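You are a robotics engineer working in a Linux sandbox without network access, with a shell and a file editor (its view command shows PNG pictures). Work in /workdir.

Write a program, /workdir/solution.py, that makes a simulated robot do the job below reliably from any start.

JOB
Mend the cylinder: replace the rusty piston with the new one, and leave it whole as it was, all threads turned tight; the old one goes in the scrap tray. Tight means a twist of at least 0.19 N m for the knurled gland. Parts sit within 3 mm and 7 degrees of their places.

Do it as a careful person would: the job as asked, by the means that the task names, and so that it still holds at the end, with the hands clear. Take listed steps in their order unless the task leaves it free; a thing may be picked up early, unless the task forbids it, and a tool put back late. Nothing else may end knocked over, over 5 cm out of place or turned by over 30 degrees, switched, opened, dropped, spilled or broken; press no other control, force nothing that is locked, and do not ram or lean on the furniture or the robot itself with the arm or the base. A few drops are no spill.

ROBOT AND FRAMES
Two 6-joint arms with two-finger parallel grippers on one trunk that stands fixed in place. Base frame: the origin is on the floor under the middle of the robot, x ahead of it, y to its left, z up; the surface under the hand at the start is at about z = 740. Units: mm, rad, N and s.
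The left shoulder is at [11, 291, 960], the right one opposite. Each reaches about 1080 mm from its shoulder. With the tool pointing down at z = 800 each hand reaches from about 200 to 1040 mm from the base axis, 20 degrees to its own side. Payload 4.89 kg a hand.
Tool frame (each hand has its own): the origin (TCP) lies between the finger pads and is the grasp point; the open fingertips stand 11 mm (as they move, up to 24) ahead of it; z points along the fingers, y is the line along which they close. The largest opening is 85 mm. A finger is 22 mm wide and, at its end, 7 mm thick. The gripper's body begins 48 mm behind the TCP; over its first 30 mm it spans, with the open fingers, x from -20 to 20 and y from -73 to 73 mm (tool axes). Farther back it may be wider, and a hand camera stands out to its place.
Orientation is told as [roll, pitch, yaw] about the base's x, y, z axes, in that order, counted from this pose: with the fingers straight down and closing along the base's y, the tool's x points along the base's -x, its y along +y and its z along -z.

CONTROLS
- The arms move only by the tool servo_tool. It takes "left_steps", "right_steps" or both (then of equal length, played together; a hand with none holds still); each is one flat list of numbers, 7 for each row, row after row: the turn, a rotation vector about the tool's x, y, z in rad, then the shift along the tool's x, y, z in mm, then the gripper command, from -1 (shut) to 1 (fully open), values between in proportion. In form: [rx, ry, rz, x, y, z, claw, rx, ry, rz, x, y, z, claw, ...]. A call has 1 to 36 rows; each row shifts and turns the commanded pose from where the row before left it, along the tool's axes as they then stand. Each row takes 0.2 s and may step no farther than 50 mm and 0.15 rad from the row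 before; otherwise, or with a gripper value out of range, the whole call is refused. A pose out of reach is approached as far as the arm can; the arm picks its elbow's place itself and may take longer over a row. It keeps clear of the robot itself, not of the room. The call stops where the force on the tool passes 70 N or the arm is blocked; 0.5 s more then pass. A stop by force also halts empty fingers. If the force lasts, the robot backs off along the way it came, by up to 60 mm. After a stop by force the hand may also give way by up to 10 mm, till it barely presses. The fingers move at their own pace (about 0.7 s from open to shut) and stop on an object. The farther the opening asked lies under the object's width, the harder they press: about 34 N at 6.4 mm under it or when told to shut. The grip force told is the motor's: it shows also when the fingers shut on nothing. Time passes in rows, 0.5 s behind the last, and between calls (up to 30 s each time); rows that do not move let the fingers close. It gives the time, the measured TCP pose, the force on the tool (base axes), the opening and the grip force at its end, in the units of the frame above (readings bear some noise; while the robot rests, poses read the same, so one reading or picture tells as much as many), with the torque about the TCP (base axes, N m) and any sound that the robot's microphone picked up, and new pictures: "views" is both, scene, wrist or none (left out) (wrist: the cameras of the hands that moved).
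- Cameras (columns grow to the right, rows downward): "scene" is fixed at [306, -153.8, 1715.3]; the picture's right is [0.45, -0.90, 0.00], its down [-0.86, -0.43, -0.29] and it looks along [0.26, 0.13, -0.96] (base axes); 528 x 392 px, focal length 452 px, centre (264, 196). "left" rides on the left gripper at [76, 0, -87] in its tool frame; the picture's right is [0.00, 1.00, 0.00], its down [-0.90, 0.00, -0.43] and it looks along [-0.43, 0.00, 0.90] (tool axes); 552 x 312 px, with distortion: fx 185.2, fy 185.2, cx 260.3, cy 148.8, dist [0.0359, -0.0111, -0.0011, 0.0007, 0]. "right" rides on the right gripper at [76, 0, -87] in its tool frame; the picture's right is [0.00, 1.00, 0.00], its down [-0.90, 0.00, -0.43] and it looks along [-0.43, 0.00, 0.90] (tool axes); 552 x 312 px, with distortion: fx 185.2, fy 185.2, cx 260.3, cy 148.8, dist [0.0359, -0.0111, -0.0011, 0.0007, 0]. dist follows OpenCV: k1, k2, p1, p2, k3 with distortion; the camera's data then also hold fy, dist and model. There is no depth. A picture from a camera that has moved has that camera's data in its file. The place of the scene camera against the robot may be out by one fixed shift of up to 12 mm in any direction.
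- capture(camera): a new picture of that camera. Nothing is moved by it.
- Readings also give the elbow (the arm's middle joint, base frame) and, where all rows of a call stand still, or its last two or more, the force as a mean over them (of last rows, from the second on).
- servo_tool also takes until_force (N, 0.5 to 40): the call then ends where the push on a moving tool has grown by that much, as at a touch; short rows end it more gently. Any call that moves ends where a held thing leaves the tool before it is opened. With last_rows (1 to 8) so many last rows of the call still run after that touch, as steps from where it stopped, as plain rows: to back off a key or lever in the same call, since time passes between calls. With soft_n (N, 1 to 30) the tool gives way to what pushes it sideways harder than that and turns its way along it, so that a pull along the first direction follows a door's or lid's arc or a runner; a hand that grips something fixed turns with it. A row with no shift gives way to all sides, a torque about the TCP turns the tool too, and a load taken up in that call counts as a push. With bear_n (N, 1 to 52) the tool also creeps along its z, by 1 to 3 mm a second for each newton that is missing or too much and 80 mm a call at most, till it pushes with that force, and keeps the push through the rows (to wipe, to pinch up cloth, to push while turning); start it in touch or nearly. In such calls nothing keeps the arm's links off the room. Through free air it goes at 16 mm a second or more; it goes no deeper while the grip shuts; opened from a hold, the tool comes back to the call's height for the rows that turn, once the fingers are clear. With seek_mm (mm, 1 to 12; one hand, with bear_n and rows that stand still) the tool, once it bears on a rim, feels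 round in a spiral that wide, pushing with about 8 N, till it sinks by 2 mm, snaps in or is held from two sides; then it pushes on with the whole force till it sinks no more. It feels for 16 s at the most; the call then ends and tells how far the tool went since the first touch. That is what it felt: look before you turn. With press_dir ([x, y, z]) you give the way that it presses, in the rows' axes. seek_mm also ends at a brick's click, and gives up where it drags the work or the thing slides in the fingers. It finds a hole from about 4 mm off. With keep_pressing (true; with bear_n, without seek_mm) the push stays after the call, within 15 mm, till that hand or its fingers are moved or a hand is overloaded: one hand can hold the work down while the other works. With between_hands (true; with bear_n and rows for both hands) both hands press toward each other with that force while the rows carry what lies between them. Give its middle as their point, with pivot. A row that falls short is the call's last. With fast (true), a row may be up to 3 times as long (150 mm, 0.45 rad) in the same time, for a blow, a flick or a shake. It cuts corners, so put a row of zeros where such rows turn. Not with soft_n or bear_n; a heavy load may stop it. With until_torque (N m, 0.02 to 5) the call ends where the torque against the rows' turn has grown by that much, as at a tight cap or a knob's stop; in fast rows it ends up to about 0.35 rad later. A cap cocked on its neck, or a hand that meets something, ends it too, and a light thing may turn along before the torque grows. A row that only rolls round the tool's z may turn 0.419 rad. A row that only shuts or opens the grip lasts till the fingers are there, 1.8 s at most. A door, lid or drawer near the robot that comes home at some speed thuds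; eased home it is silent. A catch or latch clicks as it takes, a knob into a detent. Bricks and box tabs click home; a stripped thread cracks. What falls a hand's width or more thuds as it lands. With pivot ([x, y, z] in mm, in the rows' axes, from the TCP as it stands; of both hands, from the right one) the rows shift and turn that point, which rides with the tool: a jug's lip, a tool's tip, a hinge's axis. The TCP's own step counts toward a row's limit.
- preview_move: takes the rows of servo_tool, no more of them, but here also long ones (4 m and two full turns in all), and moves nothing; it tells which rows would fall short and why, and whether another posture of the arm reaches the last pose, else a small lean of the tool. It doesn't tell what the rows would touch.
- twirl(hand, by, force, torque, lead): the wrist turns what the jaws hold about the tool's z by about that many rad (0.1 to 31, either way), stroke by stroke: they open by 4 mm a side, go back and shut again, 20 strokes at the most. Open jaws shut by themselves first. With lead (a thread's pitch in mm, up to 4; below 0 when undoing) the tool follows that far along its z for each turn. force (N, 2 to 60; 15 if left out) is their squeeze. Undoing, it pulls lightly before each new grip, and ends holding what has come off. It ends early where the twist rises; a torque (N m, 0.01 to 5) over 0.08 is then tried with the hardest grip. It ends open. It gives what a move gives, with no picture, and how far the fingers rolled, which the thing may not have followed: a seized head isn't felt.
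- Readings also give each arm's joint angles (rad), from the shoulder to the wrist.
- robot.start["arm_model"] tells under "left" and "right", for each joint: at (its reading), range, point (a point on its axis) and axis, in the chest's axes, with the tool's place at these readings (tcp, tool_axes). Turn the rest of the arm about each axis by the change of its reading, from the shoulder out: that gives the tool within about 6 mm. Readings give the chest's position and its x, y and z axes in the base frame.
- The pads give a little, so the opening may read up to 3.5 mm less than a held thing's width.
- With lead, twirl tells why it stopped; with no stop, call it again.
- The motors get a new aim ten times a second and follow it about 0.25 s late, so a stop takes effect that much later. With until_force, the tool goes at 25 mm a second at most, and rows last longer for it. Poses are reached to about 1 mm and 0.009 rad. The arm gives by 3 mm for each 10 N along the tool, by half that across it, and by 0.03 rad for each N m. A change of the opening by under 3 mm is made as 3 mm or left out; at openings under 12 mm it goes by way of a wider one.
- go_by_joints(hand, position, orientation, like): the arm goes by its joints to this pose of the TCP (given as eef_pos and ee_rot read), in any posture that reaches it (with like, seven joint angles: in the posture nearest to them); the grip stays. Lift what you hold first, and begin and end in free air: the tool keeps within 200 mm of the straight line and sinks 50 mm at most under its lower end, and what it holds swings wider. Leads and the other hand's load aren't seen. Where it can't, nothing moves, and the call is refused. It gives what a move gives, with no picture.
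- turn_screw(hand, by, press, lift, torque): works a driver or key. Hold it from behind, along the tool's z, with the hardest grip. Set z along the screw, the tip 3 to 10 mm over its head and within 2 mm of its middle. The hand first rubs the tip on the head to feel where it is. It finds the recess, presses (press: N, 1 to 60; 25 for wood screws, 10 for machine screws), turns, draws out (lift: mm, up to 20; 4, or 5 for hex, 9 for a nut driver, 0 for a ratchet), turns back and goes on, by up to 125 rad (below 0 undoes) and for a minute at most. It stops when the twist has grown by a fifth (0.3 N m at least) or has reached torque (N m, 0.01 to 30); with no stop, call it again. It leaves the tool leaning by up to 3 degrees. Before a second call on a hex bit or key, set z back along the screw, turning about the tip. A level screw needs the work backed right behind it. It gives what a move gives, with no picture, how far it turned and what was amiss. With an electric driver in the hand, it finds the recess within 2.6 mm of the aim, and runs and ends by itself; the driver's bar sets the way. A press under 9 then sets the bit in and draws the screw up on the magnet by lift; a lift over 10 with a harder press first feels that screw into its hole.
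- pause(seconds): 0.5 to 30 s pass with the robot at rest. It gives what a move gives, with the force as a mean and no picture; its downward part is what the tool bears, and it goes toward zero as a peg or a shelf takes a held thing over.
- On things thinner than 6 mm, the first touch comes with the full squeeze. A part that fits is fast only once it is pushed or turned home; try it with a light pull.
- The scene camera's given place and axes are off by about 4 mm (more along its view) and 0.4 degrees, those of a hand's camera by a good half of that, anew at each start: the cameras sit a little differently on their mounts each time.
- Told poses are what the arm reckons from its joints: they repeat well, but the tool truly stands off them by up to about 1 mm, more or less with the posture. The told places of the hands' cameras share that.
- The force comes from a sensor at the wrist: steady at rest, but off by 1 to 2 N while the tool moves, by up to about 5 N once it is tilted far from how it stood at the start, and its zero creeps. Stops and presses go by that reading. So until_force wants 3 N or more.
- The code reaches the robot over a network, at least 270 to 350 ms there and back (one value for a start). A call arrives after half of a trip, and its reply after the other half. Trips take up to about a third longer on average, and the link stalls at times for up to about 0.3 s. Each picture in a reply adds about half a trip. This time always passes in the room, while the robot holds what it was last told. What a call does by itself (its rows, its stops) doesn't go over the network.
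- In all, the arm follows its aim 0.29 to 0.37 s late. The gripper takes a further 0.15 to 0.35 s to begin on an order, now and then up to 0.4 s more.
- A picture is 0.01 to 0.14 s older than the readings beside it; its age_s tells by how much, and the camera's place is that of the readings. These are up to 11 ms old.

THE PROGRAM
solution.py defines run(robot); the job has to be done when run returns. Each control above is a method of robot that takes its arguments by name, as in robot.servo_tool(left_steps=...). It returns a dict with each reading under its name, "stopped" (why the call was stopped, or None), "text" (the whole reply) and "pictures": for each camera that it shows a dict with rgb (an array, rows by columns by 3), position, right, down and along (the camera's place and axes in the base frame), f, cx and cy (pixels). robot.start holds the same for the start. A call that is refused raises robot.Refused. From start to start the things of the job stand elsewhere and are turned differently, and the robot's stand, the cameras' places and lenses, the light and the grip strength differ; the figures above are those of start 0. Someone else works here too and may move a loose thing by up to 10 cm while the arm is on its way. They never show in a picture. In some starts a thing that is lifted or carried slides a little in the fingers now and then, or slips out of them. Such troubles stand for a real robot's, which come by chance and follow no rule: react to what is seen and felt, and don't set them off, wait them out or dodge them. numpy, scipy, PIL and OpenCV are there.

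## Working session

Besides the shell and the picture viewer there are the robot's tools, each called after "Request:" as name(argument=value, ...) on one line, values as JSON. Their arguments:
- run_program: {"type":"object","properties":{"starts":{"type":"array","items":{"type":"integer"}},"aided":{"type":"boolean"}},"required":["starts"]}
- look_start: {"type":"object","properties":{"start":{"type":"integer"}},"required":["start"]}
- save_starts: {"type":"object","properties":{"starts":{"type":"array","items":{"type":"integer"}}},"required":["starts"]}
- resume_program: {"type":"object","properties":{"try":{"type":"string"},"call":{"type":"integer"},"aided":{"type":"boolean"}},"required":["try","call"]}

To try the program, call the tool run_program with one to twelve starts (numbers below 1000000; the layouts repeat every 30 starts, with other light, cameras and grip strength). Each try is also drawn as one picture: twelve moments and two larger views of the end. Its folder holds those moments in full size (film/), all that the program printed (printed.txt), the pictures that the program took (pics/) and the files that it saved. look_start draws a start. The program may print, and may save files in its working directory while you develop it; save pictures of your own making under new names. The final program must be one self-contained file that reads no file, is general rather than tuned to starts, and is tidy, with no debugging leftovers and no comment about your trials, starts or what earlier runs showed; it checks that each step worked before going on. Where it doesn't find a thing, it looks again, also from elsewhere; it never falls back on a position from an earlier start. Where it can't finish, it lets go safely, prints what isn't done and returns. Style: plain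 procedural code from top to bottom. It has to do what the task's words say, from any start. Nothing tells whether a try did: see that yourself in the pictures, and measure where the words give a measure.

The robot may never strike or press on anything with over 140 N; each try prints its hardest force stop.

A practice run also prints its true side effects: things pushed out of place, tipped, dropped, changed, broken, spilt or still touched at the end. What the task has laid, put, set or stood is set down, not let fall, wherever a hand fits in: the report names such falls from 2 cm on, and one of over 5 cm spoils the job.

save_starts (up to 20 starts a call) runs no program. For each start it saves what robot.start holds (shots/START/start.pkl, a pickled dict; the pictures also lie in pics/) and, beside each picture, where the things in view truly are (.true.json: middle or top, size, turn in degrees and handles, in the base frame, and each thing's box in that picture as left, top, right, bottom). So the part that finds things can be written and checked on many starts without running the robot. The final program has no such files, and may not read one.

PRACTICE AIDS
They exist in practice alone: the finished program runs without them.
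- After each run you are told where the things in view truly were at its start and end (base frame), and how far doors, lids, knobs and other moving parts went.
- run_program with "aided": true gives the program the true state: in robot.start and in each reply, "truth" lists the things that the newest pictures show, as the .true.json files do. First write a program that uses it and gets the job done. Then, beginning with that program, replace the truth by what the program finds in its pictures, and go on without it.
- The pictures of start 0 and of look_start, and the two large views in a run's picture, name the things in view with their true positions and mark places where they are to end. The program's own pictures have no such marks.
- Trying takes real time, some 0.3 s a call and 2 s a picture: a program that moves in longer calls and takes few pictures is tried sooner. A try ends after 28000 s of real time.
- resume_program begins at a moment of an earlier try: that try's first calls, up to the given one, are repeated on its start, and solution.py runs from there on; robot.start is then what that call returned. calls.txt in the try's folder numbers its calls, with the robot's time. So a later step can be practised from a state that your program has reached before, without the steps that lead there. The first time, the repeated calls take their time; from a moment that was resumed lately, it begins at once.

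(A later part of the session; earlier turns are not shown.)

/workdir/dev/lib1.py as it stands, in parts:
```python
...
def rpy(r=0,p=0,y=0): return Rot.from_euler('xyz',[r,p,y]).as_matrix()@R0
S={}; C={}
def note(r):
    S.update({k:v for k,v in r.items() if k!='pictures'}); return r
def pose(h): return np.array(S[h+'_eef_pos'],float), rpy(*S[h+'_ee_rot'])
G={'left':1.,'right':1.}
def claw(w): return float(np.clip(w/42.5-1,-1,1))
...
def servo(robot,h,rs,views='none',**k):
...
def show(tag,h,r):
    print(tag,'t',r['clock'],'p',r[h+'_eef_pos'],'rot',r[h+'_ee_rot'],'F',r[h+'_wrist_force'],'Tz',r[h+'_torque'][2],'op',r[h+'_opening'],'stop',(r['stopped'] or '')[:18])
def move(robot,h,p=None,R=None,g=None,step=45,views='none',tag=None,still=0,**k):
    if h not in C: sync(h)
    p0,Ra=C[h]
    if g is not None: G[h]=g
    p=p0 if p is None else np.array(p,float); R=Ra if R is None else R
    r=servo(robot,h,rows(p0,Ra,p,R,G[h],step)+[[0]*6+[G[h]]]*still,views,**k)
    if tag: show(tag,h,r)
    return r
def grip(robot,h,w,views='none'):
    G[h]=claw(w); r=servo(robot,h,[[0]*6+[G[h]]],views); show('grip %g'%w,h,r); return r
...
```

```bash
cd /workdir; d=$(ls -d runs/* | tail -1); grep -v '^left\|^chest\|^grip' $d/printed.txt | cut -c1-160 | head -75; tail -1 $d/calls.txt
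```

```text
down t 501.0 p [665.0, -128.1, 870.2] rot [0.002, -0.525, -0.005] F [0.2, -0.7, -2.0] Tz 0.07 op 27.3 stop 
down t 504.3 p [665.0, -128.2, 850.3] rot [0.002, -0.527, -0.005] F [1.6, -0.6, -3.0] Tz 0.04 op 27.3 stop stopped in row 13 
       [('stop slee', [670.0, -128.0, 830.0], 162.0, 0)]
[]
       [('new pisto', [669.0, -128.0, 825.0], 8.0, 0), ('stop slee', [669.0, -128.0, 792.0], 164.0, 0)]
gland [0. 0.] before [  0.5  -0.2 911.9] after [  0.6  -0.3 884.9] [0.5, 0.3, -2.4] 
gland [0. 1.] before [ -0.1   0.7 911.8] after [  0.5   0.7 885.4] [0.4, 0.4, -2.3] 
gland [ 0. -1.] before [  0.   -1.  912.1] after [  0.   -0.7 885.4] [0.2, 0.6, -2.6] 
gland [0. 2.] before [  0.2   2.4 911.8] after [  0.4   1.7 885.6] [0.1, -0.4, -2.7] 
gland [ 0. -2.] before [  0.   -1.8 912.3] after [  0.5  -1.7 886.3] [0.3, 0.7, -1.7] 
gland [0. 3.] before [  0.    2.8 912.4] after [  0.    2.2 885.7] [0.1, -0.3, -2.4] 
gland [ 0. -3.] before [  0.4  -2.5 912.8] after [  0.2  -3.  886.2] [0.5, 0.1, -2.2] 
gland [0. 4.] before [  0.2   3.8 912.7] after [  0.6   3.8 904.5] [0.3, 0.1, -2.1] STOP
gland [ 0. -4.] before [  0.3  -4.1 912.3] after [ -0.1  -4.1 904.5] [0.6, 0.0, -1.7] STOP
gland [2. 0.] before [  1.8   0.2 912.5] after [  1.4   0.1 886.1] [0.1, -0.1, -2.0] 
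gland [-2.  0.] before [ -2.3   0.  912.7] after [ -1.5  -0.2 885.6] [0.5, -0.1, -2.1] 
gland [3. 0.] before [  2.8  -0.1 912.7] after [  2.9  -0.3 904.4] [0.3, 0.0, -2.3] STOP
gland [-3.  0.] before [ -2.8   0.3 912.1] after [ -2.6  -0.2 887.3] [1.6, 0.6, 0.5] 
       [('cylinder ', [669.0, -128.0, 784.0], -105.0, 0), ('new pisto', [669.0, -128.0, 825.0], 9.0, 0), ('knurled g', [667.0, -128.0, 898.0], -16.0, 5)]
down t 610.4 p [670.0, -128.2, 864.2] rot [-0.002, 0.002, -0.004] F [0.3, -0.3, -2.2] Tz -0.01 op 55.6 stop 
down t 613.4 p [669.6, -128.1, 849.1] rot [-0.002, 0.002, -0.004] F [0.8, -0.2, -1.8] Tz 0.0 op 55.6 stop stopped in row 11 
       [('cylinder ', [670.0, -128.0, 784.0], -105.0, 0), ('new pisto', [670.0, -128.0, 825.0], 9.0, 0), ('knurled g', [670.0, -128.0, 836.0], -15.0, 0)]
t t 617.8 p [669.9, -128.0, 848.6] rot [-0.004, -0.006, -1.567] F [-2.1, -1.1, 8.2] Tz 0.03 op 55.2 stop 
t t 620.4 p [670.0, -128.2, 848.2] rot [0.0, 0.001, -2.814] F [-4.7, 1.1, 10.5] Tz 0.03 op 55.2 stop 
       [('cylinder ', [670.0, -128.0, 784.0], -105.0, 0), ('knurled g', [670.0, -128.0, 836.0], -175.0, 0)]
back t 633.4 p [670.1, -128.5, 846.7] rot [-0.002, 0.0, 2.3] F [0.4, 0.1, 0.3] Tz 0.0 op 65.9 stop 
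t t 640.1 p [669.8, -128.4, 846.0] rot [-0.002, 0.0, -0.059] F [-1.6, -1.0, 10.5] Tz 0.03 op 55.6 stop 
t t 644.1 p [670.2, -128.2, 845.3] rot [-0.002, -0.002, -2.412] F [-1.7, -1.7, 12.6] Tz 0.02 op 55.6 stop 
       [('cylinder ', [670.0, -128.0, 784.0], -105.0, 0), ('knurled g', [670.0, -128.0, 834.0], -85.0, 0)]
back t 656.0 p [669.8, -128.4, 845.0] rot [0.0, 0.002, 2.293] F [0.4, -0.4, 0.1] Tz -0.01 op 65.9 stop 
t t 663.0 p [670.2, -128.0, 844.4] rot [-0.002, 0.003, -0.059] F [-2.1, -1.1, 12.8] Tz 0.03 op 55.6 stop 
t t 666.9 p [670.1, -128.4, 844.0] rot [-0.002, 0.002, -2.416] F [-3.1, -1.7, 12.8] Tz 0.03 op 55.6 stop 
       [('cylinder ', [670.0, -128.0, 784.0], -105.0, 0), ('knurled g', [670.0, -128.0, 833.0], 5.0, 0)]
back t 678.9 p [670.0, -128.0, 841.6] rot [0.002, -0.002, 2.294] F [0.5, -0.1, 0.0] Tz 0.0 op 65.9 stop 
t t 685.7 p [670.2, -128.4, 841.0] rot [0.002, -0.003, -0.061] F [-0.3, -0.1, 12.2] Tz 0.03 op 55.6 stop 
t t 689.7 p [670.1, -128.4, 840.4] rot [0.002, -0.005, -2.415] F [-2.8, -1.2, 12.8] Tz 0.03 op 55.6 stop 
       [('cylinder ', [670.0, -128.0, 784.0], -105.0, 0), ('knurled g', [670.0, -128.0, 832.0], 95.0, 0)]
back t 701.5 p [670.1, -128.3, 840.0] rot [0.0, 0.0, 2.297] F [0.3, -0.5, -0.5] Tz 0.0 op 65.9 stop 
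t t 707.7 p [670.3, -128.2, 839.8] rot [0.0, 0.0, 0.82] F [0.3, -0.2, 1.6] Tz -0.13 op 55.6 stop stopped in row 14 
       [('cylinder ', [670.0, -128.0, 784.0], -103.0, 0), ('knurled g', [670.0, -128.0, 832.0], 11.0, 0)]
clock: 707.7
right_eef_pos: [670.3, -128.2, 839.8]
right_ee_rot: [0.0, 0.0, 0.82]
right_wrist_force: [0.3, -0.2, 1.6]
right_torque: [0.0, 0.16, -0.13]
right_opening: 55.6
right_finger_force: 33.4
right_joint angles: [0.246, 0.609, 0.0, 1.578, 2.189, 1.571, -0.574]
right_elbow: [294.1, -353.9, 1308.1]
right joints allow a turn about the tool's z of: [3.491, -2.443]
stopped in row 14 (right hand): the torque grew by the amount asked; the commanded pose is now the measured one
t t 710.2 p [670.4, -128.2, 839.8] rot [0.0, 0.0, 0.804] F [-3.4, -2.2, 15.0] Tz 0.14 op 55.6 stop 
t t 711.8 p [670.4, -128.2, 839.8] rot [0.0, 0.0, 0.773] F [-3.2, -1.7, 14.9] Tz 0.17 op 55.6 stop 
t t 713.3 p [670.4, -128.2, 839.7] rot [-0.002, 0.0, 0.743] F [-4.0, -1.9, 17.6] Tz 0.19 op 55.6 stop 
t t 714.9 p [670.4, -128.2, 839.7] rot [-0.001, 0.0, 0.714] F [-3.0, -2.2, 15.2] Tz 0.21 op 55.6 stop 
t t 716.4 p [670.5, -128.2, 839.7] rot [-0.002, 0.0, 0.684] F [-2.6, -2.3, 15.3] Tz 0.24 op 55.6 stop 
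t t 718.0 p [670.5, -128.1, 839.7] rot [-0.002, 0.0, 0.656] F [-3.2, -1.9, 14.5] Tz 0.25 op 55.6 stop 
t t 719.5 p [670.5, -128.1, 839.7] rot [-0.002, 0.0, 0.628] F [-3.2, -1.9, 14.7] Tz 0.24 op 55.6 stop 
t t 721.1 p [670.5, -128.1, 839.7] rot [-0.002, 0.0, 0.602] F [-3.0, -2.1, 14.8] Tz 0.28 op 55.6 stop 
t t 722.6 p [670.5, -128.1, 839.4] rot [-0.002, -0.002, 0.567] F [-3.0, -2.2, 15.3] Tz 0.35 op 55.6 stop 
t t 724.2 p [670.6, -128.0, 839.4] rot [-0.002, -0.002, 0.541] F [-2.4, -1.8, 14.5] Tz 0.32 op 55.6 stop 
       [('cylinder ', [671.0, -128.0, 784.0], -104.0, 0), ('knurled g', [671.0, -128.0, 832.0], -5.0, 0)]
       [('cylinder ', [671.0, -128.0, 784.0], -104.0, 0), ('knurled g', [671.0, -128.0, 832.0], -5.0, 0)]
guard [0. 0.] before [ -0.7   0.2 920.4] after [ -0.4   0.6 907.5] [0.3, -0.3, 0.2] 
guard [0. 1.] before [ -0.2   0.3 920.1] after [ -0.5   0.9 907.7] [1.0, -0.8, -0.1] 
guard [ 0. -1.] before [ -0.1  -1.3 920.9] after [ -0.4  -0.9 907.7] [0.5, 0.4, 0.0] 
guard [0. 2.] before [ -0.4   2.  920.4] after [  0.1   1.6 907.6] [0.6, -0.4, 0.2] 
guard [ 0. -2.] before [ -0.2  -2.1 920.2] after [  0.3  -1.3 913.4] [0.5, 0.2, -0.5] STOP
guard [0. 3.] before [ -0.4   2.9 921.5] after [  0.    2.8 914.6] [0.5, -0.8, 0.3] STOP
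guard [ 0. -3.] before [ -0.2  -2.7 922.3] after [ -0.1  -2.8 916.6] [0.5, -0.5, 0.3] STOP
guard [2. 0.] before [  1.7   0.2 921.5] after [  2.    0.1 908.8] [0.1, -0.6, -0.2] 
guard [-2.  0.] before [ -2.    0.1 921.3] after [ -1.3   0.2 914. ] [0.8, 0.3, 0.6] STOP
guard [3. 0.] before [  2.4  -0.1 921.7] after [  2.7   0.3 914.6] [0.1, -0.5, -0.3] STOP
guard [-3.  0.] before [ -2.9  -0.2 921.8] after [ -2.5  -0.1 916.5] [0.4, -0.3, 0.3] STOP
       [('cylinder ', [671.0, -128.0, 784.0], -104.0, 0), ('new pisto', [671.0, -128.0, 825.0], -98.0, 0), ('thread gu', [667.0, -129.0, 904.0], -105.0, 0)]
430 801.6 s capture
```

```bash
cd /workdir
cat > dev/e9.py <<'E'
np.set_printoptions(suppress=True)
K={}; LOG=[]
def ori(yaw,tilt=0): return Rot.from_euler('z',yaw).as_matrix()@rpy(0,-tilt,0)
def snap(robot,h,tag,scene=False):
    for cam in [h]+(['scene'] if scene else []):
        r=robot.capture(camera=cam)
        for t in r['truth']:
            if 'centre' in t:
                o=K.get(t['name'])
                if o and np.linalg.norm(np.subtract(o['centre'],t['centre']))>8 and t['name']!=K.get('held'): print('   CHANGED',t['name'],o['centre'],t['centre'],t['tilt'])
                if t['name']=='leaflet' and t['centre'][1]<-350: continue
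                K[t['name']]=t
        LOG.append(dict(tag=tag,cam=cam,pic=r['pictures'][cam],truth=r['truth'],pose=pose(h),opening=S[h+'_opening'],known={k:v for k,v in K.items()}))
    if K.get('held'):
        t=K[K['held']]; p,R=pose(h); print('   inhand',tag,K['held'],np.round(R.T@(np.array(t['centre'])-p),1),'tilt',t['tilt'],'op',S[h+'_opening'])
def xy(n): return np.array(K[n]['centre'][:2]+[0.])
def Z(z): return np.array([0,0,z])
class Drop(Exception): pass
def mv(robot,h,p,R=None,**k):
    r=move(robot,h,p,R,**k)
    if r['stopped'] and 'until_force' not in k or r['stopped'] and 'changed by as much' not in r['stopped']:
        print('STOPPED',r['clock'],r['stopped'],r[h+'_eef_pos'],r[h+'_opening']); print([l for l in r['text'].split('\n') if not l.startswith(('left','right','chest','clock'))])
        raise Drop()
    if not r['stopped'] and np.linalg.norm(pose(h)[0]-p)>4: print('SHORT',p,pose(h)[0])
    return r
def spot(taken):
    best=None; c=xy('cylinder barrel'); t=K['scrap tray']; a=np.radians(t['yaw'])
    for x in range(380,700,10):
        for y in range(-330,150,10):
            p=np.array([x,y,0.]); d=p-xy('scrap tray'); u=abs(d[0]*np.cos(a)+d[1]*np.sin(a))-50; v=abs(-d[0]*np.sin(a)+d[1]*np.cos(a))-85
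            if np.hypot(max(u,0),max(v,0))<75 or x>max(c[0],620): continue
            if min(np.linalg.norm(p-q) for q in [c,xy('new piston')]+taken)<120: continue
            if y<K.get('thick lobed hub',{'centre':[0,-400]})['centre'][1]+130: continue
            s=np.linalg.norm(p-c)
            if best is None or s<best[0]: best=(s,p)
    return best[1]
def pick(robot,h,name,hover,z,w,R=None,off=Z(0),squeeze=0):
    R=ori(0) if R is None else R
    for i in range(3):
        p=xy(name); q=pose(h)[0]
        mv(robot,h,[q[0],q[1],max(q[2],930)])
        mv(robot,h,p+off+Z(max(hover,930)),R,g=claw(w)); snap(robot,h,'over '+name)
        if np.linalg.norm(p-xy(name))<3: break
    if hover<925: mv(robot,h,p+off+Z(hover),R); snap(robot,h,'hover '+name)
    p=xy(name)
    mv(robot,h,p+off+Z(z),R,step=15); snap(robot,h,'at '+name)
    G[h]=claw(squeeze); servo(robot,h,[[0]*6+[G[h]]]); K['held']=name; snap(robot,h,'gripped '+name)
def carry(robot,h,p,z,R=None):
    q=C[h][0]
    mv(robot,h,[q[0],q[1],z],step=15); snap(robot,h,'lifted')
    mv(robot,h,p+Z(z),R,step=30); snap(robot,h,'carried')
def down(robot,h,p,z,w,f=4):
    if C[h][0][2]>z+14: mv(robot,h,p+Z(z+12),step=20); snap(robot,h,'low')
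    r=mv(robot,h,p+Z(z-8),step=2,until_force=f); print('   down',K['held'],round(r[h+'_eef_pos'][2]-z,1),r['clock'])
    G[h]=claw(w); servo(robot,h,[[0]*6+[G[h]]]); n=K['held']; snap(robot,h,'released '+n); K['held']=None
def insert(robot,h,off,ztop,zend,w,f):
    p=xy('cylinder barrel')+off
    mv(robot,h,p+Z(ztop)); snap(robot,h,'entry')
    r=mv(robot,h,p+Z(ztop-18),step=2,until_force=f)
    if r['stopped']: print('MISSED',r[h+'_eef_pos'],ztop); raise Drop()
    down(robot,h,p,zend,w)
def roll(robot,h,a,**k):
    n=int(np.ceil(abs(a)/0.3)); return servo(robot,h,[[0]*6+[G[h]]]*(3 if k else 0)+[[0,0,a/n,0,0,0,G[h]]]*n,**k)
def job(robot):
    h='right'; note(robot.start)
    for t in robot.start['truth']:
        if 'centre' in t: K[t['name']]=t
    mv(robot,'left',[450,520,1120],ori(0))
    mv(robot,h,[560,-80,1060],ori(0)); snap(robot,h,'survey',True)
    c=xy('cylinder barrel')
    mv(robot,h,c+Z(1000),ori(0)); snap(robot,h,'cal')
    c=xy('cylinder barrel')
    mv(robot,h,c+[70,0,930],ori(0)); snap(robot,h,'cal')
    for y in (-1.0,0.57,2.14,2.9,1.4,0):
        mv(robot,h,c+Z(920),ori(y)); snap(robot,h,'cal')
    taken=[]
    for i in range(3): taken.append(spot(taken))
    print('spots',taken)
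    pick(robot,h,'thread guard',925,897,45,squeeze=13)
    carry(robot,h,taken[0],930); down(robot,h,taken[0],767,40); mv(robot,h,taken[0]+Z(930))
    pick(robot,h,'knurled gland',925,845,75); c=xy('cylinder barrel')
    show('pre',h,roll(robot,h,-0.7,bear_n=14))
    if True:
        mv(robot,h,c+Z(845),ori(0.7)); mv(robot,h,c+Z(851),step=2); r=servo(robot,h,[[0]*6+[-1]]*5); print('weight',r[h+'_mean force']); mv(robot,h,c+Z(845),step=2)
    for i in range(4):
        grip(robot,h,66); mv(robot,h,c+Z(845+i*1.3),ori(0.4)); roll(robot,h,2.6); grip(robot,h,0)
        show('un',h,roll(robot,h,-5.2,bear_n=5))
    grip(robot,h,66); roll(robot,h,3); mv(robot,h,c+Z(848),ori(0)); snap(robot,h,'loose'); grip(robot,h,0); snap(robot,h,'gripped knurled gland')
    carry(robot,h,taken[1],925); down(robot,h,taken[1],767.5,75); mv(robot,h,taken[1]+Z(930))
    pick(robot,h,'rusty piston',925,873,45)
    carry(robot,h,taken[2],990); down(robot,h,taken[2],851,45); mv(robot,h,taken[2]+Z(930))
    mv(robot,h,xy('cylinder barrel')+[70,0,930]); snap(robot,h,'plate',True)
    pick(robot,h,'new piston',900,851,45)
    carry(robot,h,xy('cylinder barrel')+[60,0,0],990); insert(robot,h,Z(0),945,873,45,9); mv(robot,h,xy('cylinder barrel')+Z(930)); snap(robot,h,'rod')
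    mv(robot,h,xy('rusty piston')+Z(930)); snap(robot,h,'over rusty')
    d=xy('rusty piston')-xy('cylinder barrel'); a=np.arctan2(d[1],d[0]); yaw=(a+np.pi/2+np.pi/2)%np.pi-np.pi/2+0.0
    off=-5*np.array([np.cos(yaw),np.sin(yaw),0])
    pick(robot,h,'stop sleeve',900,790,50,ori(yaw,np.pi/6),off)
    carry(robot,h,xy('cylinder barrel')+off,935); insert(robot,h,off,923,851,45,4); mv(robot,h,xy('cylinder barrel')+off+Z(930)); snap(robot,h,'sleeve in')
    mv(robot,h,xy('cylinder barrel')+[70,0,930],ori(0)); snap(robot,h,'plate')
    pick(robot,h,'knurled gland',820,767.5,80)
    carry(robot,h,xy('cylinder barrel')+[50,0,0],925); insert(robot,h,Z(0),911,848,66,5); c=xy('cylinder barrel')
    for i in range(6):
        mv(robot,h,c+Z(max(845,848-i*1.3)),ori(0.4)); roll(robot,h,-2.4); grip(robot,h,0)
        r=roll(robot,h,4.7,bear_n=10,until_torque=0.12); show('on',h,r)
        if r['stopped']: break
        grip(robot,h,66); roll(robot,h,-2.3)
    for j in range(14):
        r=servo(robot,h,[[0,0,0.05,0,0,0,-1]]+[[0]*6+[-1]]*2,bear_n=14); print(r[h+'_torque'][2],r[h+'_eef_pos'][2],end='; ')
        if r[h+'_torque'][2]>0.36: break
    grip(robot,h,70); y=S[h+'_ee_rot'][2]; roll(robot,h,y); mv(robot,h,c+Z(930),ori(0)); snap(robot,h,'tight')
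    pick(robot,h,'thread guard',810,767,45,squeeze=13)
    carry(robot,h,xy('cylinder barrel')+[40,0,0],930); insert(robot,h,Z(0),919,897,40,5); mv(robot,h,xy('cylinder barrel')+Z(930)); snap(robot,h,'whole')
    pick(robot,h,'rusty piston',900,851,45)
    t=xy('scrap tray'); carry(robot,h,t,900 if False else 1015); down(robot,h,t,855,45); mv(robot,h,t+Z(960)); snap(robot,h,'end',True)
def run(robot):
    try: job(robot)
    except Drop:
        note(robot.pause(seconds=2)); snap(robot,'right','dropped',True); print({k:(v['centre'],v['tilt']) for k,v in K.items() if k!='held' and 'hub' not in k})
        p=pose('right')[0]; move(robot,'right',[p[0],p[1],980],ori(0),g=1); snap(robot,'right','dropped2',True)
    finally: pickle.dump(LOG,open('log.pkl','wb'))
E
cat dev/lib1.py dev/e9.py > solution.py
```

```text
(no output)
```

Request:
run_program(starts=[1,2], aided=true)

```text
start 1: the program ran to its end; ended at 426 s after 251 calls; force stops 0; side effects: none; picture: runs/011_start1/film.png
truly, at the start (base frame, mm): cylinder barrel middle [618.0, -188.0, 784.0], turned -126.0 degrees; new piston middle [572.0, -80.0, 803.0], turned 37.0 degrees; thread guard middle [618.0, -188.0, 881.0], turned -126.0 degrees; knurled gland middle [618.0, -188.0, 832.0], turned -126.0 degrees; rusty piston middle [618.0, -188.0, 825.0], turned -126.0 degrees; scrap tray top [505.0, 193.0, 744.0], turned 99.0 degrees; thick lobed hub middle [531.0, -445.0, 756.0], turned -90.0 degrees; scrap tray middle [505.0, 193.0, 755.0], turned -81.0 degrees; thin lobed hub middle [661.0, -444.0, 756.0], turned -55.0 degrees; leaflet middle [847.0, 68.0, 873.0], turned -82.0 degrees; flex disc middle [695.0, -575.0, 746.0], turned -90.0 degrees
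truly, at the end (base frame, mm): cylinder barrel middle [618.0, -188.0, 784.0], turned -122.0 degrees; new piston middle [619.0, -188.0, 825.0], turned -139.0 degrees; thread guard middle [618.0, -188.0, 881.0], turned -127.0 degrees; knurled gland middle [618.0, -188.0, 832.0], turned 27.0 degrees; rusty piston middle [505.0, 193.0, 807.0], turned -126.0 degrees; scrap tray top [505.0, 193.0, 744.0], turned 99.0 degrees; scrap tray middle [505.0, 193.0, 755.0], turned -81.0 degrees; leaflet middle [847.0, 68.0, 873.0], turned -82.0 degrees; brown box inner wall middle [375.0, 648.0, 741.0], turned to 0.0 degrees (shut 90.0, open 0.0); brown box wall top middle [375.0, 675.0, 741.0], turned to -0.0 degrees (shut 90.0, open 0.0); brown box right front ear middle [480.0, 701.0, 741.0], turned to -0.0 degrees (shut 90.0, open 0.0); brown box front wall middle [375.0, 703.0, 741.0], turned to -0.0 degrees (shut 90.0, open 0.0); collar middle [564.0, 715.0, 748.0], turned -90.0 degrees
truly, parts that move: brown box inner wall turns from 90 (shut) to 0 (open) degrees: 0 at the start, 0 to 0 on the way, 0 at the end; brown box wall top turns from 90 (shut) to 0 (open) degrees: -0 at the start, -0 to -0 on the way, -0 at the end; brown box right front ear turns from 90 (shut) to 0 (open) degrees: -0 at the start, -0 to -0 on the way, -0 at the end; brown box front wall turns from 90 (shut) to 0 (open) degrees: -0 at the start, -0 to -0 on the way, -0 at the end
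] [879.0, -630.0, 873.0] 0
   inhand lifted knurled gland [ 1.  0. 13.] tilt 0 op 56.1
   inhand carried knurled gland [ 1.2 -0.4 12.1] tilt 0 op 56.1
   inhand entry knurled gland [ 0.4  0.3 12.8] tilt 0 op 56.1
   inhand low knurled gland [ 0.7  0.3 12. ] tilt 0 op 56.1
   down knurled gland 0.4 290.4
   inhand released knurled gland knurled gland [ 0.7  0.2 12.4] tilt 0 op 66.3
grip 0 t 299.1 p [616.9, -188.0, 849.5] rot [0.003, 0.002, 2.803] F [0.7, 0.7, -0.2] Tz 0.0 op 56.1 stop 
on t 303.9 p [617.2, -188.4, 848.4] rot [0.003, 0.0, -1.895] F [-1.9, -0.6, 9.4] Tz 0.02 op 56.1 stop 
grip 66 t 305.9 p [617.1, -188.4, 848.4] rot [0.003, 0.0, -1.899] F [0.6, 0.7, 0.0] Tz -0.01 op 66.3 stop 
grip 0 t 314.7 p [617.0, -188.0, 846.2] rot [-0.002, -0.002, 2.805] F [0.4, 0.4, 0.0] Tz -0.01 op 56.1 stop 
on t 319.5 p [617.1, -188.2, 844.8] rot [0.0, -0.004, -1.897] F [-1.7, 0.0, 9.6] Tz 0.03 op 56.1 stop 
grip 66 t 321.5 p [617.0, -188.2, 844.8] rot [-0.002, -0.004, -1.899] F [0.4, 0.6, 0.2] Tz -0.01 op 66.3 stop 
grip 0 t 330.3 p [616.7, -188.0, 844.7] rot [0.002, 0.0, 2.803] F [0.4, 0.6, 0.1] Tz -0.01 op 56.1 stop 
on t 335.1 p [617.0, -188.7, 843.6] rot [0.002, -0.004, -1.894] F [0.3, -1.0, 9.0] Tz 0.02 op 56.1 stop 
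grip 66 t 336.9 p [617.0, -188.7, 843.5] rot [0.002, -0.004, -1.894] F [0.7, 0.8, 0.2] Tz -0.03 op 66.3 stop 
grip 0 t 346.0 p [616.6, -188.1, 843.7] rot [0.002, -0.004, 2.801] F [0.5, 0.1, -0.3] Tz 0.0 op 56.1 stop 
on t 350.9 p [617.1, -188.8, 842.6] rot [0.002, -0.002, -1.707] F [1.4, 0.7, 0.1] Tz -0.16 op 56.1 stop stopped in row 19 
0.3 842.4; 0.31 842.3; 0.33 842.3; 0.34 841.7; 0.16 841.1; 0.28 840.4; 0.4 840.0; grip 70 t 364.3 p [618.2, -188.8, 840.0] rot [0.007, 0.0, -2.04] F [0.2, 0.6, -0.1] Tz -0.01 op 69.9 stop 
   inhand gripped thread guard thread guard [ 0.1 -0.1 15.4] tilt 0 op 18.9
   inhand lifted thread guard [-0.1 -0.4 15.7] tilt 0 op 18.9
   inhand carried thread guard [ 0.4  0.1 15.6] tilt 0 op 18.9
   inhand entry thread guard [-0.1 -0.1 15.5] tilt 0 op 18.9
   down thread guard 0.2 392.8
   inhand released thread guard thread guard [ 0.6 -0.2 16.2] tilt 0 op 39.9
   inhand gripped rusty piston rusty piston [ 0.6 -0.3 48.4] tilt 0 op 11.7
   inhand lifted rusty piston [ 0.5 -0.  48.3] tilt 0 op 11.7
   inhand carried rusty piston [ 0.1 -0.3 48.8] tilt 0 op 11.7
   inhand low rusty piston [ 0.4  0.3 49.2] tilt 0 op 11.7
   down rusty piston 0.3 420.7
   inhand released rusty piston rusty piston [ 0.4 -0.2 48.3] tilt 0 op 44.7

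start 2: the program ran to its end; ended at 425 s after 247 calls; force stops 0; side effects: none; picture: runs/011_start2/film.png
truly, at the start (base frame, mm): cylinder barrel middle [503.0, -33.0, 784.0], turned -104.0 degrees; new piston middle [770.0, -114.0, 803.0], turned -85.0 degrees; thread guard middle [503.0, -33.0, 881.0], turned -104.0 degrees; knurled gland middle [503.0, -33.0, 832.0], turned -104.0 degrees; rusty piston middle [503.0, -33.0, 825.0], turned -104.0 degrees; scrap tray top [691.0, 148.0, 744.0], turned 98.0 degrees; scrap tray middle [691.0, 148.0, 755.0], turned -82.0 degrees; thick lobed hub middle [581.0, -495.0, 756.0], turned -90.0 degrees; thin lobed hub middle [710.0, -495.0, 756.0], turned -55.0 degrees
truly, at the end (base frame, mm): cylinder barrel middle [502.0, -33.0, 784.0], turned -90.0 degrees; new piston middle [503.0, -33.0, 825.0], turned 90.0 degrees; thread guard middle [503.0, -33.0, 881.0], turned -103.0 degrees; knurled gland middle [502.0, -33.0, 832.0], turned 53.0 degrees; rusty piston middle [692.0, 147.0, 807.0], turned -99.0 degrees; scrap tray top [691.0, 148.0, 744.0], turned 98.0 degrees; scrap tray middle [691.0, 148.0, 755.0], turned -82.0 degrees; leaflet middle [925.0, -55.0, 873.0], turned -89.0 degrees; brown box inner wall middle [425.0, 598.0, 741.0], turned to 0.0 degrees (shut 90.0, open 0.0); brown box wall top middle [425.0, 625.0, 741.0], turned to -0.0 degrees (shut 90.0, open 0.0); brown box front wall middle [425.0, 653.0, 741.0], turned to -0.0 degrees (shut 90.0, open 0.0); brown box right front ear middle [531.0, 651.0, 741.0], turned to -0.0 degrees (shut 90.0, open 0.0); brown box left front ear middle [319.0, 651.0, 741.0], turned to -0.0 degrees (shut 90.0, open 0.0);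 collar middle [614.0, 665.0, 748.0], turned -90.0 degrees
truly, parts that move: brown box inner wall turns from 90 (shut) to 0 (open) degrees: 0 at the start, 0 to 0 on the way, 0 at the end; brown box wall top turns from 90 (shut) to 0 (open) degrees: -0 at the start, -0 to -0 on the way, -0 at the end; brown box front wall turns from 90 (shut) to 0 (open) degrees: -0 at the start, -0 to -0 on the way, -0 at the end; brown box right front ear turns from 90 (shut) to 0 (open) degrees: -0 at the start, -0 to -0 on the way, -0 at the end; brown box left front ear turns from 90 (shut) to 0 (open) degrees: -0 at the start, -0 to -0 on the way, -0 at the end
op 45.5
   inhand gripped knurled gland knurled gland [ 0.7  0.3 11.9] tilt 0 op 56.0
   inhand lifted knurled gland [ 0.4 -0.4 11.9] tilt 0 op 56.0
   inhand carried knurled gland [-0.1  0.9 12.1] tilt 0 op 56.0
   inhand entry knurled gland [ 1.   0.5 12.3] tilt 0 op 56.0
   inhand low knurled gland [-0.   0.4 12.4] tilt 0 op 56.0
   down knurled gland 0.4 293.4
   inhand released knurled gland knurled gland [-0.4  0.4 12.4] tilt 0 op 66.4
grip 0 t 302.4 p [501.2, -33.3, 849.3] rot [-0.002, -0.005, 2.803] F [0.0, -1.2, 0.3] Tz 0.02 op 56.0 stop 
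on t 307.2 p [501.4, -33.4, 848.5] rot [-0.002, 0.0, -1.892] F [-1.7, -1.8, 8.8] Tz 0.06 op 56.0 stop 
grip 66 t 309.2 p [501.3, -33.4, 848.5] rot [-0.002, 0.0, -1.894] F [0.3, -0.3, -0.5] Tz 0.02 op 66.4 stop 
grip 0 t 318.4 p [501.8, -33.4, 846.2] rot [0.002, 0.0, 2.801] F [-0.3, -1.0, 2.4] Tz 0.0 op 56.0 stop 
on t 323.2 p [501.5, -32.6, 845.1] rot [0.002, 0.002, -1.892] F [-0.7, 0.6, 9.2] Tz 0.05 op 56.0 stop 
grip 66 t 325.1 p [501.5, -32.6, 845.1] rot [0.002, 0.002, -1.893] F [0.6, -1.0, 0.1] Tz 0.01 op 66.4 stop 
grip 0 t 334.0 p [502.0, -33.5, 844.5] rot [0.002, -0.007, 2.798] F [-0.2, -0.7, -0.3] Tz 0.01 op 56.0 stop 
on t 338.8 p [501.7, -33.0, 843.5] rot [0.0, 0.0, -1.897] F [-1.9, 1.2, 8.8] Tz 0.05 op 56.0 stop 
grip 66 t 340.9 p [501.7, -33.0, 843.5] rot [0.0, 0.0, -1.897] F [0.1, -1.0, 0.2] Tz 0.0 op 66.4 stop 
grip 0 t 350.0 p [501.9, -33.1, 843.8] rot [0.002, 0.0, 2.799] F [0.5, -0.3, 0.0] Tz 0.0 op 56.0 stop 
on t 355.7 p [501.9, -32.6, 842.6] rot [0.002, 0.002, -1.719] F [-0.2, -0.9, 3.9] Tz -0.26 op 56.0 stop stopped in row 19 
0.35 842.4; 0.35 842.4; 0.39 842.4; grip 70 t 362.8 p [502.0, -32.3, 842.4] rot [0.003, 0.004, -1.841] F [0.5, -0.4, -0.2] Tz 0.0 op 70.5 stop 
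   inhand gripped thread guard thread guard [-0.2  0.4 15.1] tilt 0 op 18.3
   inhand lifted thread guard [-0.5  0.5 15.3] tilt 0 op 18.3
   inhand carried thread guard [-0.2 -0.1 15.6] tilt 0 op 18.3
   inhand entry thread guard [-0.5  0.1 15.8] tilt 0 op 18.3
   down thread guard -0.1 391.7
   inhand released thread guard thread guard [-1.7  0.4 16.2] tilt 0 op 39.7
   inhand gripped rusty piston rusty piston [-0.4  0.3 48.3] tilt 0 op 11.6
   inhand lifted rusty piston [-0.3 -0.3 48.4] tilt 0 op 11.6
   inhand carried rusty piston [-1.3 -0.1 47.8] tilt 0 op 11.6
   inhand low rusty piston [-0.8 -0.2 48.6] tilt 0 op 11.6
   down rusty piston 0.4 420.1
   inhand released rusty piston rusty piston [-0.6 -0.5 48.5] tilt 0 op 44.7
```

```bash
cd /workdir; ls runs/*start2; for d in $(ls -d runs/* | tail -2); do echo $d; grep -v '^grip' $d/printed.txt | cut -c1-140 | grep -v 'inhand [rl][eo]' | head -48; done
```

```text
calls.txt
film
film.png
log.pkl
pics
printed.txt
solution.py
runs/011_start1
spots [array([ 500., -210.,    0.]), array([ 620., -310.,    0.]), array([ 450., -100.,    0.])]
   inhand gripped thread guard thread guard [-0. -0. 17.] tilt 0 op 18.9
   inhand lifted thread guard [-0.5 -0.2 16. ] tilt 0 op 18.9
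   inhand carried thread guard [-0.8 -0.6 16.1] tilt 0 op 18.9
   down thread guard 1.3 53.1
   inhand gripped knurled gland knurled gland [ 0.3 -0.6 12.9] tilt 0 op 55.5
pre t 68.4 p [618.5, -187.7, 844.9] rot [0.0, 0.0, 0.7] F [-0.7, -2.1, 13.5] Tz -0.05 op 55.5 stop 
weight [0.04, 0.22, -10.89]
un t 88.5 p [617.5, -187.6, 846.0] rot [-0.002, 0.0, 2.999] F [-1.5, -0.4, 7.0] Tz -0.06 op 55.5 stop 
un t 105.6 p [617.6, -187.4, 847.0] rot [0.0, 0.0, 3.002] F [-1.3, -0.1, 4.5] Tz -0.06 op 56.1 stop 
un t 122.8 p [617.7, -187.5, 847.0] rot [0.0, -0.004, 3.002] F [-0.3, -0.5, 4.8] Tz -0.07 op 55.5 stop 
un t 140.4 p [617.8, -187.7, 847.0] rot [-0.004, 0.002, 3.0] F [-0.1, 1.1, 4.5] Tz -0.06 op 55.5 stop 
   inhand gripped knurled gland knurled gland [-0.1 -0.2 11.1] tilt 0 op 56.1
   inhand lifted knurled gland [-0.4  0.1 11.3] tilt 0 op 56.1
   CHANGED leaflet [847.0, 68.0, 873.0] [879.0, -630.0, 873.0] 0
   inhand carried knurled gland [-0.1  0.3 10.7] tilt 0 op 56.1
   CHANGED leaflet [847.0, 68.0, 873.0] [879.0, -630.0, 873.0] 0
   down knurled gland -1.0 161.2
   CHANGED leaflet [847.0, 68.0, 873.0] [879.0, -630.0, 873.0] 0
   inhand gripped rusty piston rusty piston [ 0.1 -0.1 48.4] tilt 1 op 11.7
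   CHANGED stop sleeve [618.0, -188.0, 792.0] [618.0, -189.0, 909.0] 0
   inhand lifted rusty piston [-0.1  0.1 47.9] tilt 0 op 11.7
   CHANGED stop sleeve [618.0, -189.0, 909.0] [450.0, -101.0, 909.0] 0
   inhand carried rusty piston [-0.   0.1 47.8] tilt 0 op 11.7
   CHANGED stop sleeve [450.0, -101.0, 909.0] [449.0, -100.0, 782.0] 0
   down rusty piston 0.6 187.8
   CHANGED stop sleeve [449.0, -100.0, 782.0] [449.0, -100.0, 770.0] 0
   inhand gripped new piston new piston [-0.1  0.  48.6] tilt 0 op 12.0
   inhand lifted new piston [-0.4  0.1 48. ] tilt 0 op 12.0
   inhand carried new piston [ 0.2  0.1 48.4] tilt 0 op 12.0
   inhand entry new piston [ 0.3  0.2 49. ] tilt 0 op 12.0
   down new piston 0.4 221.0
   inhand gripped stop sleeve stop sleeve [ 5.4 -0.1 20.2] tilt 0 op 27.6
   inhand lifted stop sleeve [ 5.1 -0.1 20.7] tilt 0 op 27.6
   inhand carried stop sleeve [ 4.3  0.  20.5] tilt 0 op 27.6
   inhand entry stop sleeve [ 4.9  0.4 20.8] tilt 0 op 27.6
   down stop sleeve 0.2 255.8
   CHANGED leaflet [847.0, 68.0, 873.0] [879.0, -630.0, 873.0] 0
   CHANGED leaflet [847.0, 68.0, 873.0] [879.0, -630.0, 873.0] 0
   CHANGED leaflet [847.0, 68.0, 873.0] [879.0, -630.0, 873.0] 0
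   CHANGED leaflet [847.0, 68.0, 873.0] [879.0, -630.0, 873.0] 0
   inhand gripped knurled gland knurled gland [ 1.3 -0.4 11.8] tilt 0 op 56.1
   CHANGED leaflet [847.0, 68.0, 873.0] [879.0, -630.0, 873.0] 0
   inhand lifted knurled gland [ 1.  0. 13.] tilt 0 op 56.1
   inhand carried knurled gland [ 1.2 -0.4 12.1] tilt 0 op 56.1
   inhand entry knurled gland [ 0.4  0.3 12.8] tilt 0 op 56.1
   down knurled gland 0.4 290.4
on t 303.9 p [617.2, -188.4, 848.4] rot [0.003, 0.0, -1.895] F [-1.9, -0.6, 9.4] Tz 0.02 op 56.1 stop 
runs/011_start2
spots [array([ 530., -150.,    0.]), array([620., -60.,   0.]), array([400.,  30.,   0.])]
   inhand gripped thread guard thread guard [-0.5  0.2 15.1] tilt 1 op 18.3
   inhand lifted thread guard [-0.5  0.2 15.3] tilt 1 op 18.3
   inhand carried thread guard [-0.2  0.2 15. ] tilt 1 op 18.3
   down thread guard 0.2 52.5
   inhand gripped knurled gland knurled gland [-0.2 -0.  14.7] tilt 0 op 54.8
pre t 69.1 p [502.7, -33.0, 846.9] rot [-0.014, -0.003, 0.7] F [-4.2, -1.9, 14.6] Tz -0.05 op 54.8 stop 
weight [0.39, 0.53, -8.66]
un t 90.6 p [504.9, -32.9, 843.6] rot [-0.001, 0.0, 3.001] F [5.0, -1.1, 6.5] Tz -0.04 op 56.0 stop 
un t 108.0 p [500.4, -32.6, 846.0] rot [0.002, -0.007, 2.997] F [-4.5, 0.5, 4.7] Tz -0.03 op 56.0 stop 
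un t 125.5 p [505.4, -33.1, 846.9] rot [-0.003, 0.0, 2.997] F [1.4, -3.2, 6.6] Tz -0.04 op 56.0 stop 
un t 142.9 p [500.6, -32.8, 846.9] rot [0.0, -0.003, 2.999] F [-4.6, -0.9, 5.3] Tz -0.06 op 55.7 stop 
   inhand gripped knurled gland knurled gland [ 1.3  0.3 11.6] tilt 0 op 56.0
   inhand lifted knurled gland [ 0.6  0.3 11.4] tilt 0 op 56.0
   inhand carried knurled gland [ 0.8 -0.1 10.7] tilt 0 op 56.0
   down knurled gland -0.6 164.1
   inhand gripped rusty piston rusty piston [ 0.1 -0.1 48.5] tilt 0 op 11.6
   CHANGED stop sleeve [502.0, -33.0, 792.0] [502.0, -33.0, 909.0] 0
   inhand lifted rusty piston [ 0.2 -0.2 48.6] tilt 0 op 11.6
   CHANGED stop sleeve [502.0, -33.0, 909.0] [400.0, 30.0, 909.0] 0
   inhand carried rusty piston [-0.7  0.2 48.3] tilt 0 op 11.6
   CHANGED stop sleeve [400.0, 30.0, 909.0] [400.0, 30.0, 782.0] 0
   down rusty piston 0.5 188.2
   CHANGED stop sleeve [400.0, 30.0, 782.0] [400.0, 30.0, 770.0] 0
   inhand gripped new piston new piston [-0.1  0.1 48. ] tilt 0 op 11.9
   inhand lifted new piston [-0.6 -0.1 47.5] tilt 0 op 11.9
   inhand carried new piston [-0.7 -0.6 48.7] tilt 0 op 11.9
   inhand entry new piston [-0.3 -0.3 47.5] tilt 0 op 11.9
   down new piston 0.3 223.3
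   inhand gripped stop sleeve stop sleeve [ 4.9  0.3 20.7] tilt 0 op 27.5
   inhand lifted stop sleeve [ 4.8  0.5 20.8] tilt 0 op 27.5
   inhand carried stop sleeve [ 4.8 -0.8 20.3] tilt 1 op 27.5
   inhand entry stop sleeve [ 5.2 -0.7 20.3] tilt 0 op 27.5
   down stop sleeve 0.3 258.6
   inhand gripped knurled gland knurled gland [ 0.7  0.3 11.9] tilt 0 op 56.0
   inhand lifted knurled gland [ 0.4 -0.4 11.9] tilt 0 op 56.0
   inhand carried knurled gland [-0.1  0.9 12.1] tilt 0 op 56.0
   inhand entry knurled gland [ 1.   0.5 12.3] tilt 0 op 56.0
   down knurled gland 0.4 293.4
on t 307.2 p [501.4, -33.4, 848.5] rot [-0.002, 0.0, -1.892] F [-1.7, -1.8, 8.8] Tz 0.06 op 56.0 stop 
on t 323.2 p [501.5, -32.6, 845.1] rot [0.002, 0.002, -1.892] F [-0.7, 0.6, 9.2] Tz 0.05 op 56.0 stop 
on t 338.8 p [501.7, -33.0, 843.5] rot [0.0, 0.0, -1.897] F [-1.9, 1.2, 8.8] Tz 0.05 op 56.0 stop 
on t 355.7 p [501.9, -32.6, 842.6] rot [0.002, 0.002, -1.719] F [-0.2, -0.9, 3.9] Tz -0.26 op 56.0 stop stopped in row 19 
0.35 842.4; 0.35 842.4; 0.39 842.4; grip 70 t 362.8 p [502.0, -32.3, 842.4] rot [0.003, 0.004, -1.841] F [0.5, -0.4, -0.2] Tz 0.0 op 70.5 st
   inhand gripped thread guard thread guard [-0.2  0.4 15.1] tilt 0 op 18.3
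   inhand lifted thread guard [-0.5  0.5 15.3] tilt 0 op 18.3
   inhand carried thread guard [-0.2 -0.1 15.6] tilt 0 op 18.3
   inhand entry thread guard [-0.5  0.1 15.8] tilt 0 op 18.3
```

```bash
cd /workdir
python3 - <<'E'
s=open('dev/e9.py').read()
s=s.replace("def run(robot):\n","def run(robot):\n    import sys; sys.stdout=open('log.txt','w',buffering=1)\n")
s=s.replace("if o and np.linalg","if o and t['name'] not in('leaflet','stop sleeve') and np.linalg")
s=s.replace("r=roll(robot,h,4.7,bear_n=10,until_torque=0.12)","r=roll(robot,h,4.7 if i<3 else 3.6,bear_n=6,until_torque=0.12)").replace("        if r['stopped']: break\n        grip(robot,h,66); roll","        if r['stopped'] or i==3: break\n        grip(robot,h,66); roll")
s=s.replace("for j in range(14):","for j in range(20):").replace("[[0,0,0.05,0,0,0,-1]]+[[0]*6+[-1]]*2,bear_n=14)","[[0,0,0.1,0,0,0,-1]]+[[0]*6+[-1]]*2,bear_n=9)").replace(">0.36",">0.33")
s=s.replace("        mv(robot,h,c+Z(845),ori(0.7)); mv","        pass\n    if False:\n        mv(robot,h,c+Z(845),ori(0.7)); mv").replace("bear_n=14","bear_n=10")
open('dev/e9.py','w').write(s)
import pickle
for d in ('011_start1','011_start2'):
    L=pickle.load(open(f'runs/{d}/log.pkl','rb')); last=None
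    for e in L:
        b=e['known']['cylinder barrel']; v=(b['centre'],b['yaw'])
        if v!=last: print(d,e['tag'],v); last=v
E
cat dev/lib1.py dev/e9.py > solution.py
```

```text
011_start1 survey ([618.0, -188.0, 784.0], -126.0)
011_start1 released knurled gland ([617.0, -188.0, 784.0], -126.0)
011_start1 tight ([618.0, -188.0, 784.0], -122.0)
011_start2 survey ([503.0, -33.0, 784.0], -104.0)
011_start2 loose ([502.0, -33.0, 784.0], -99.0)
011_start2 tight ([502.0, -33.0, 784.0], -90.0)
```

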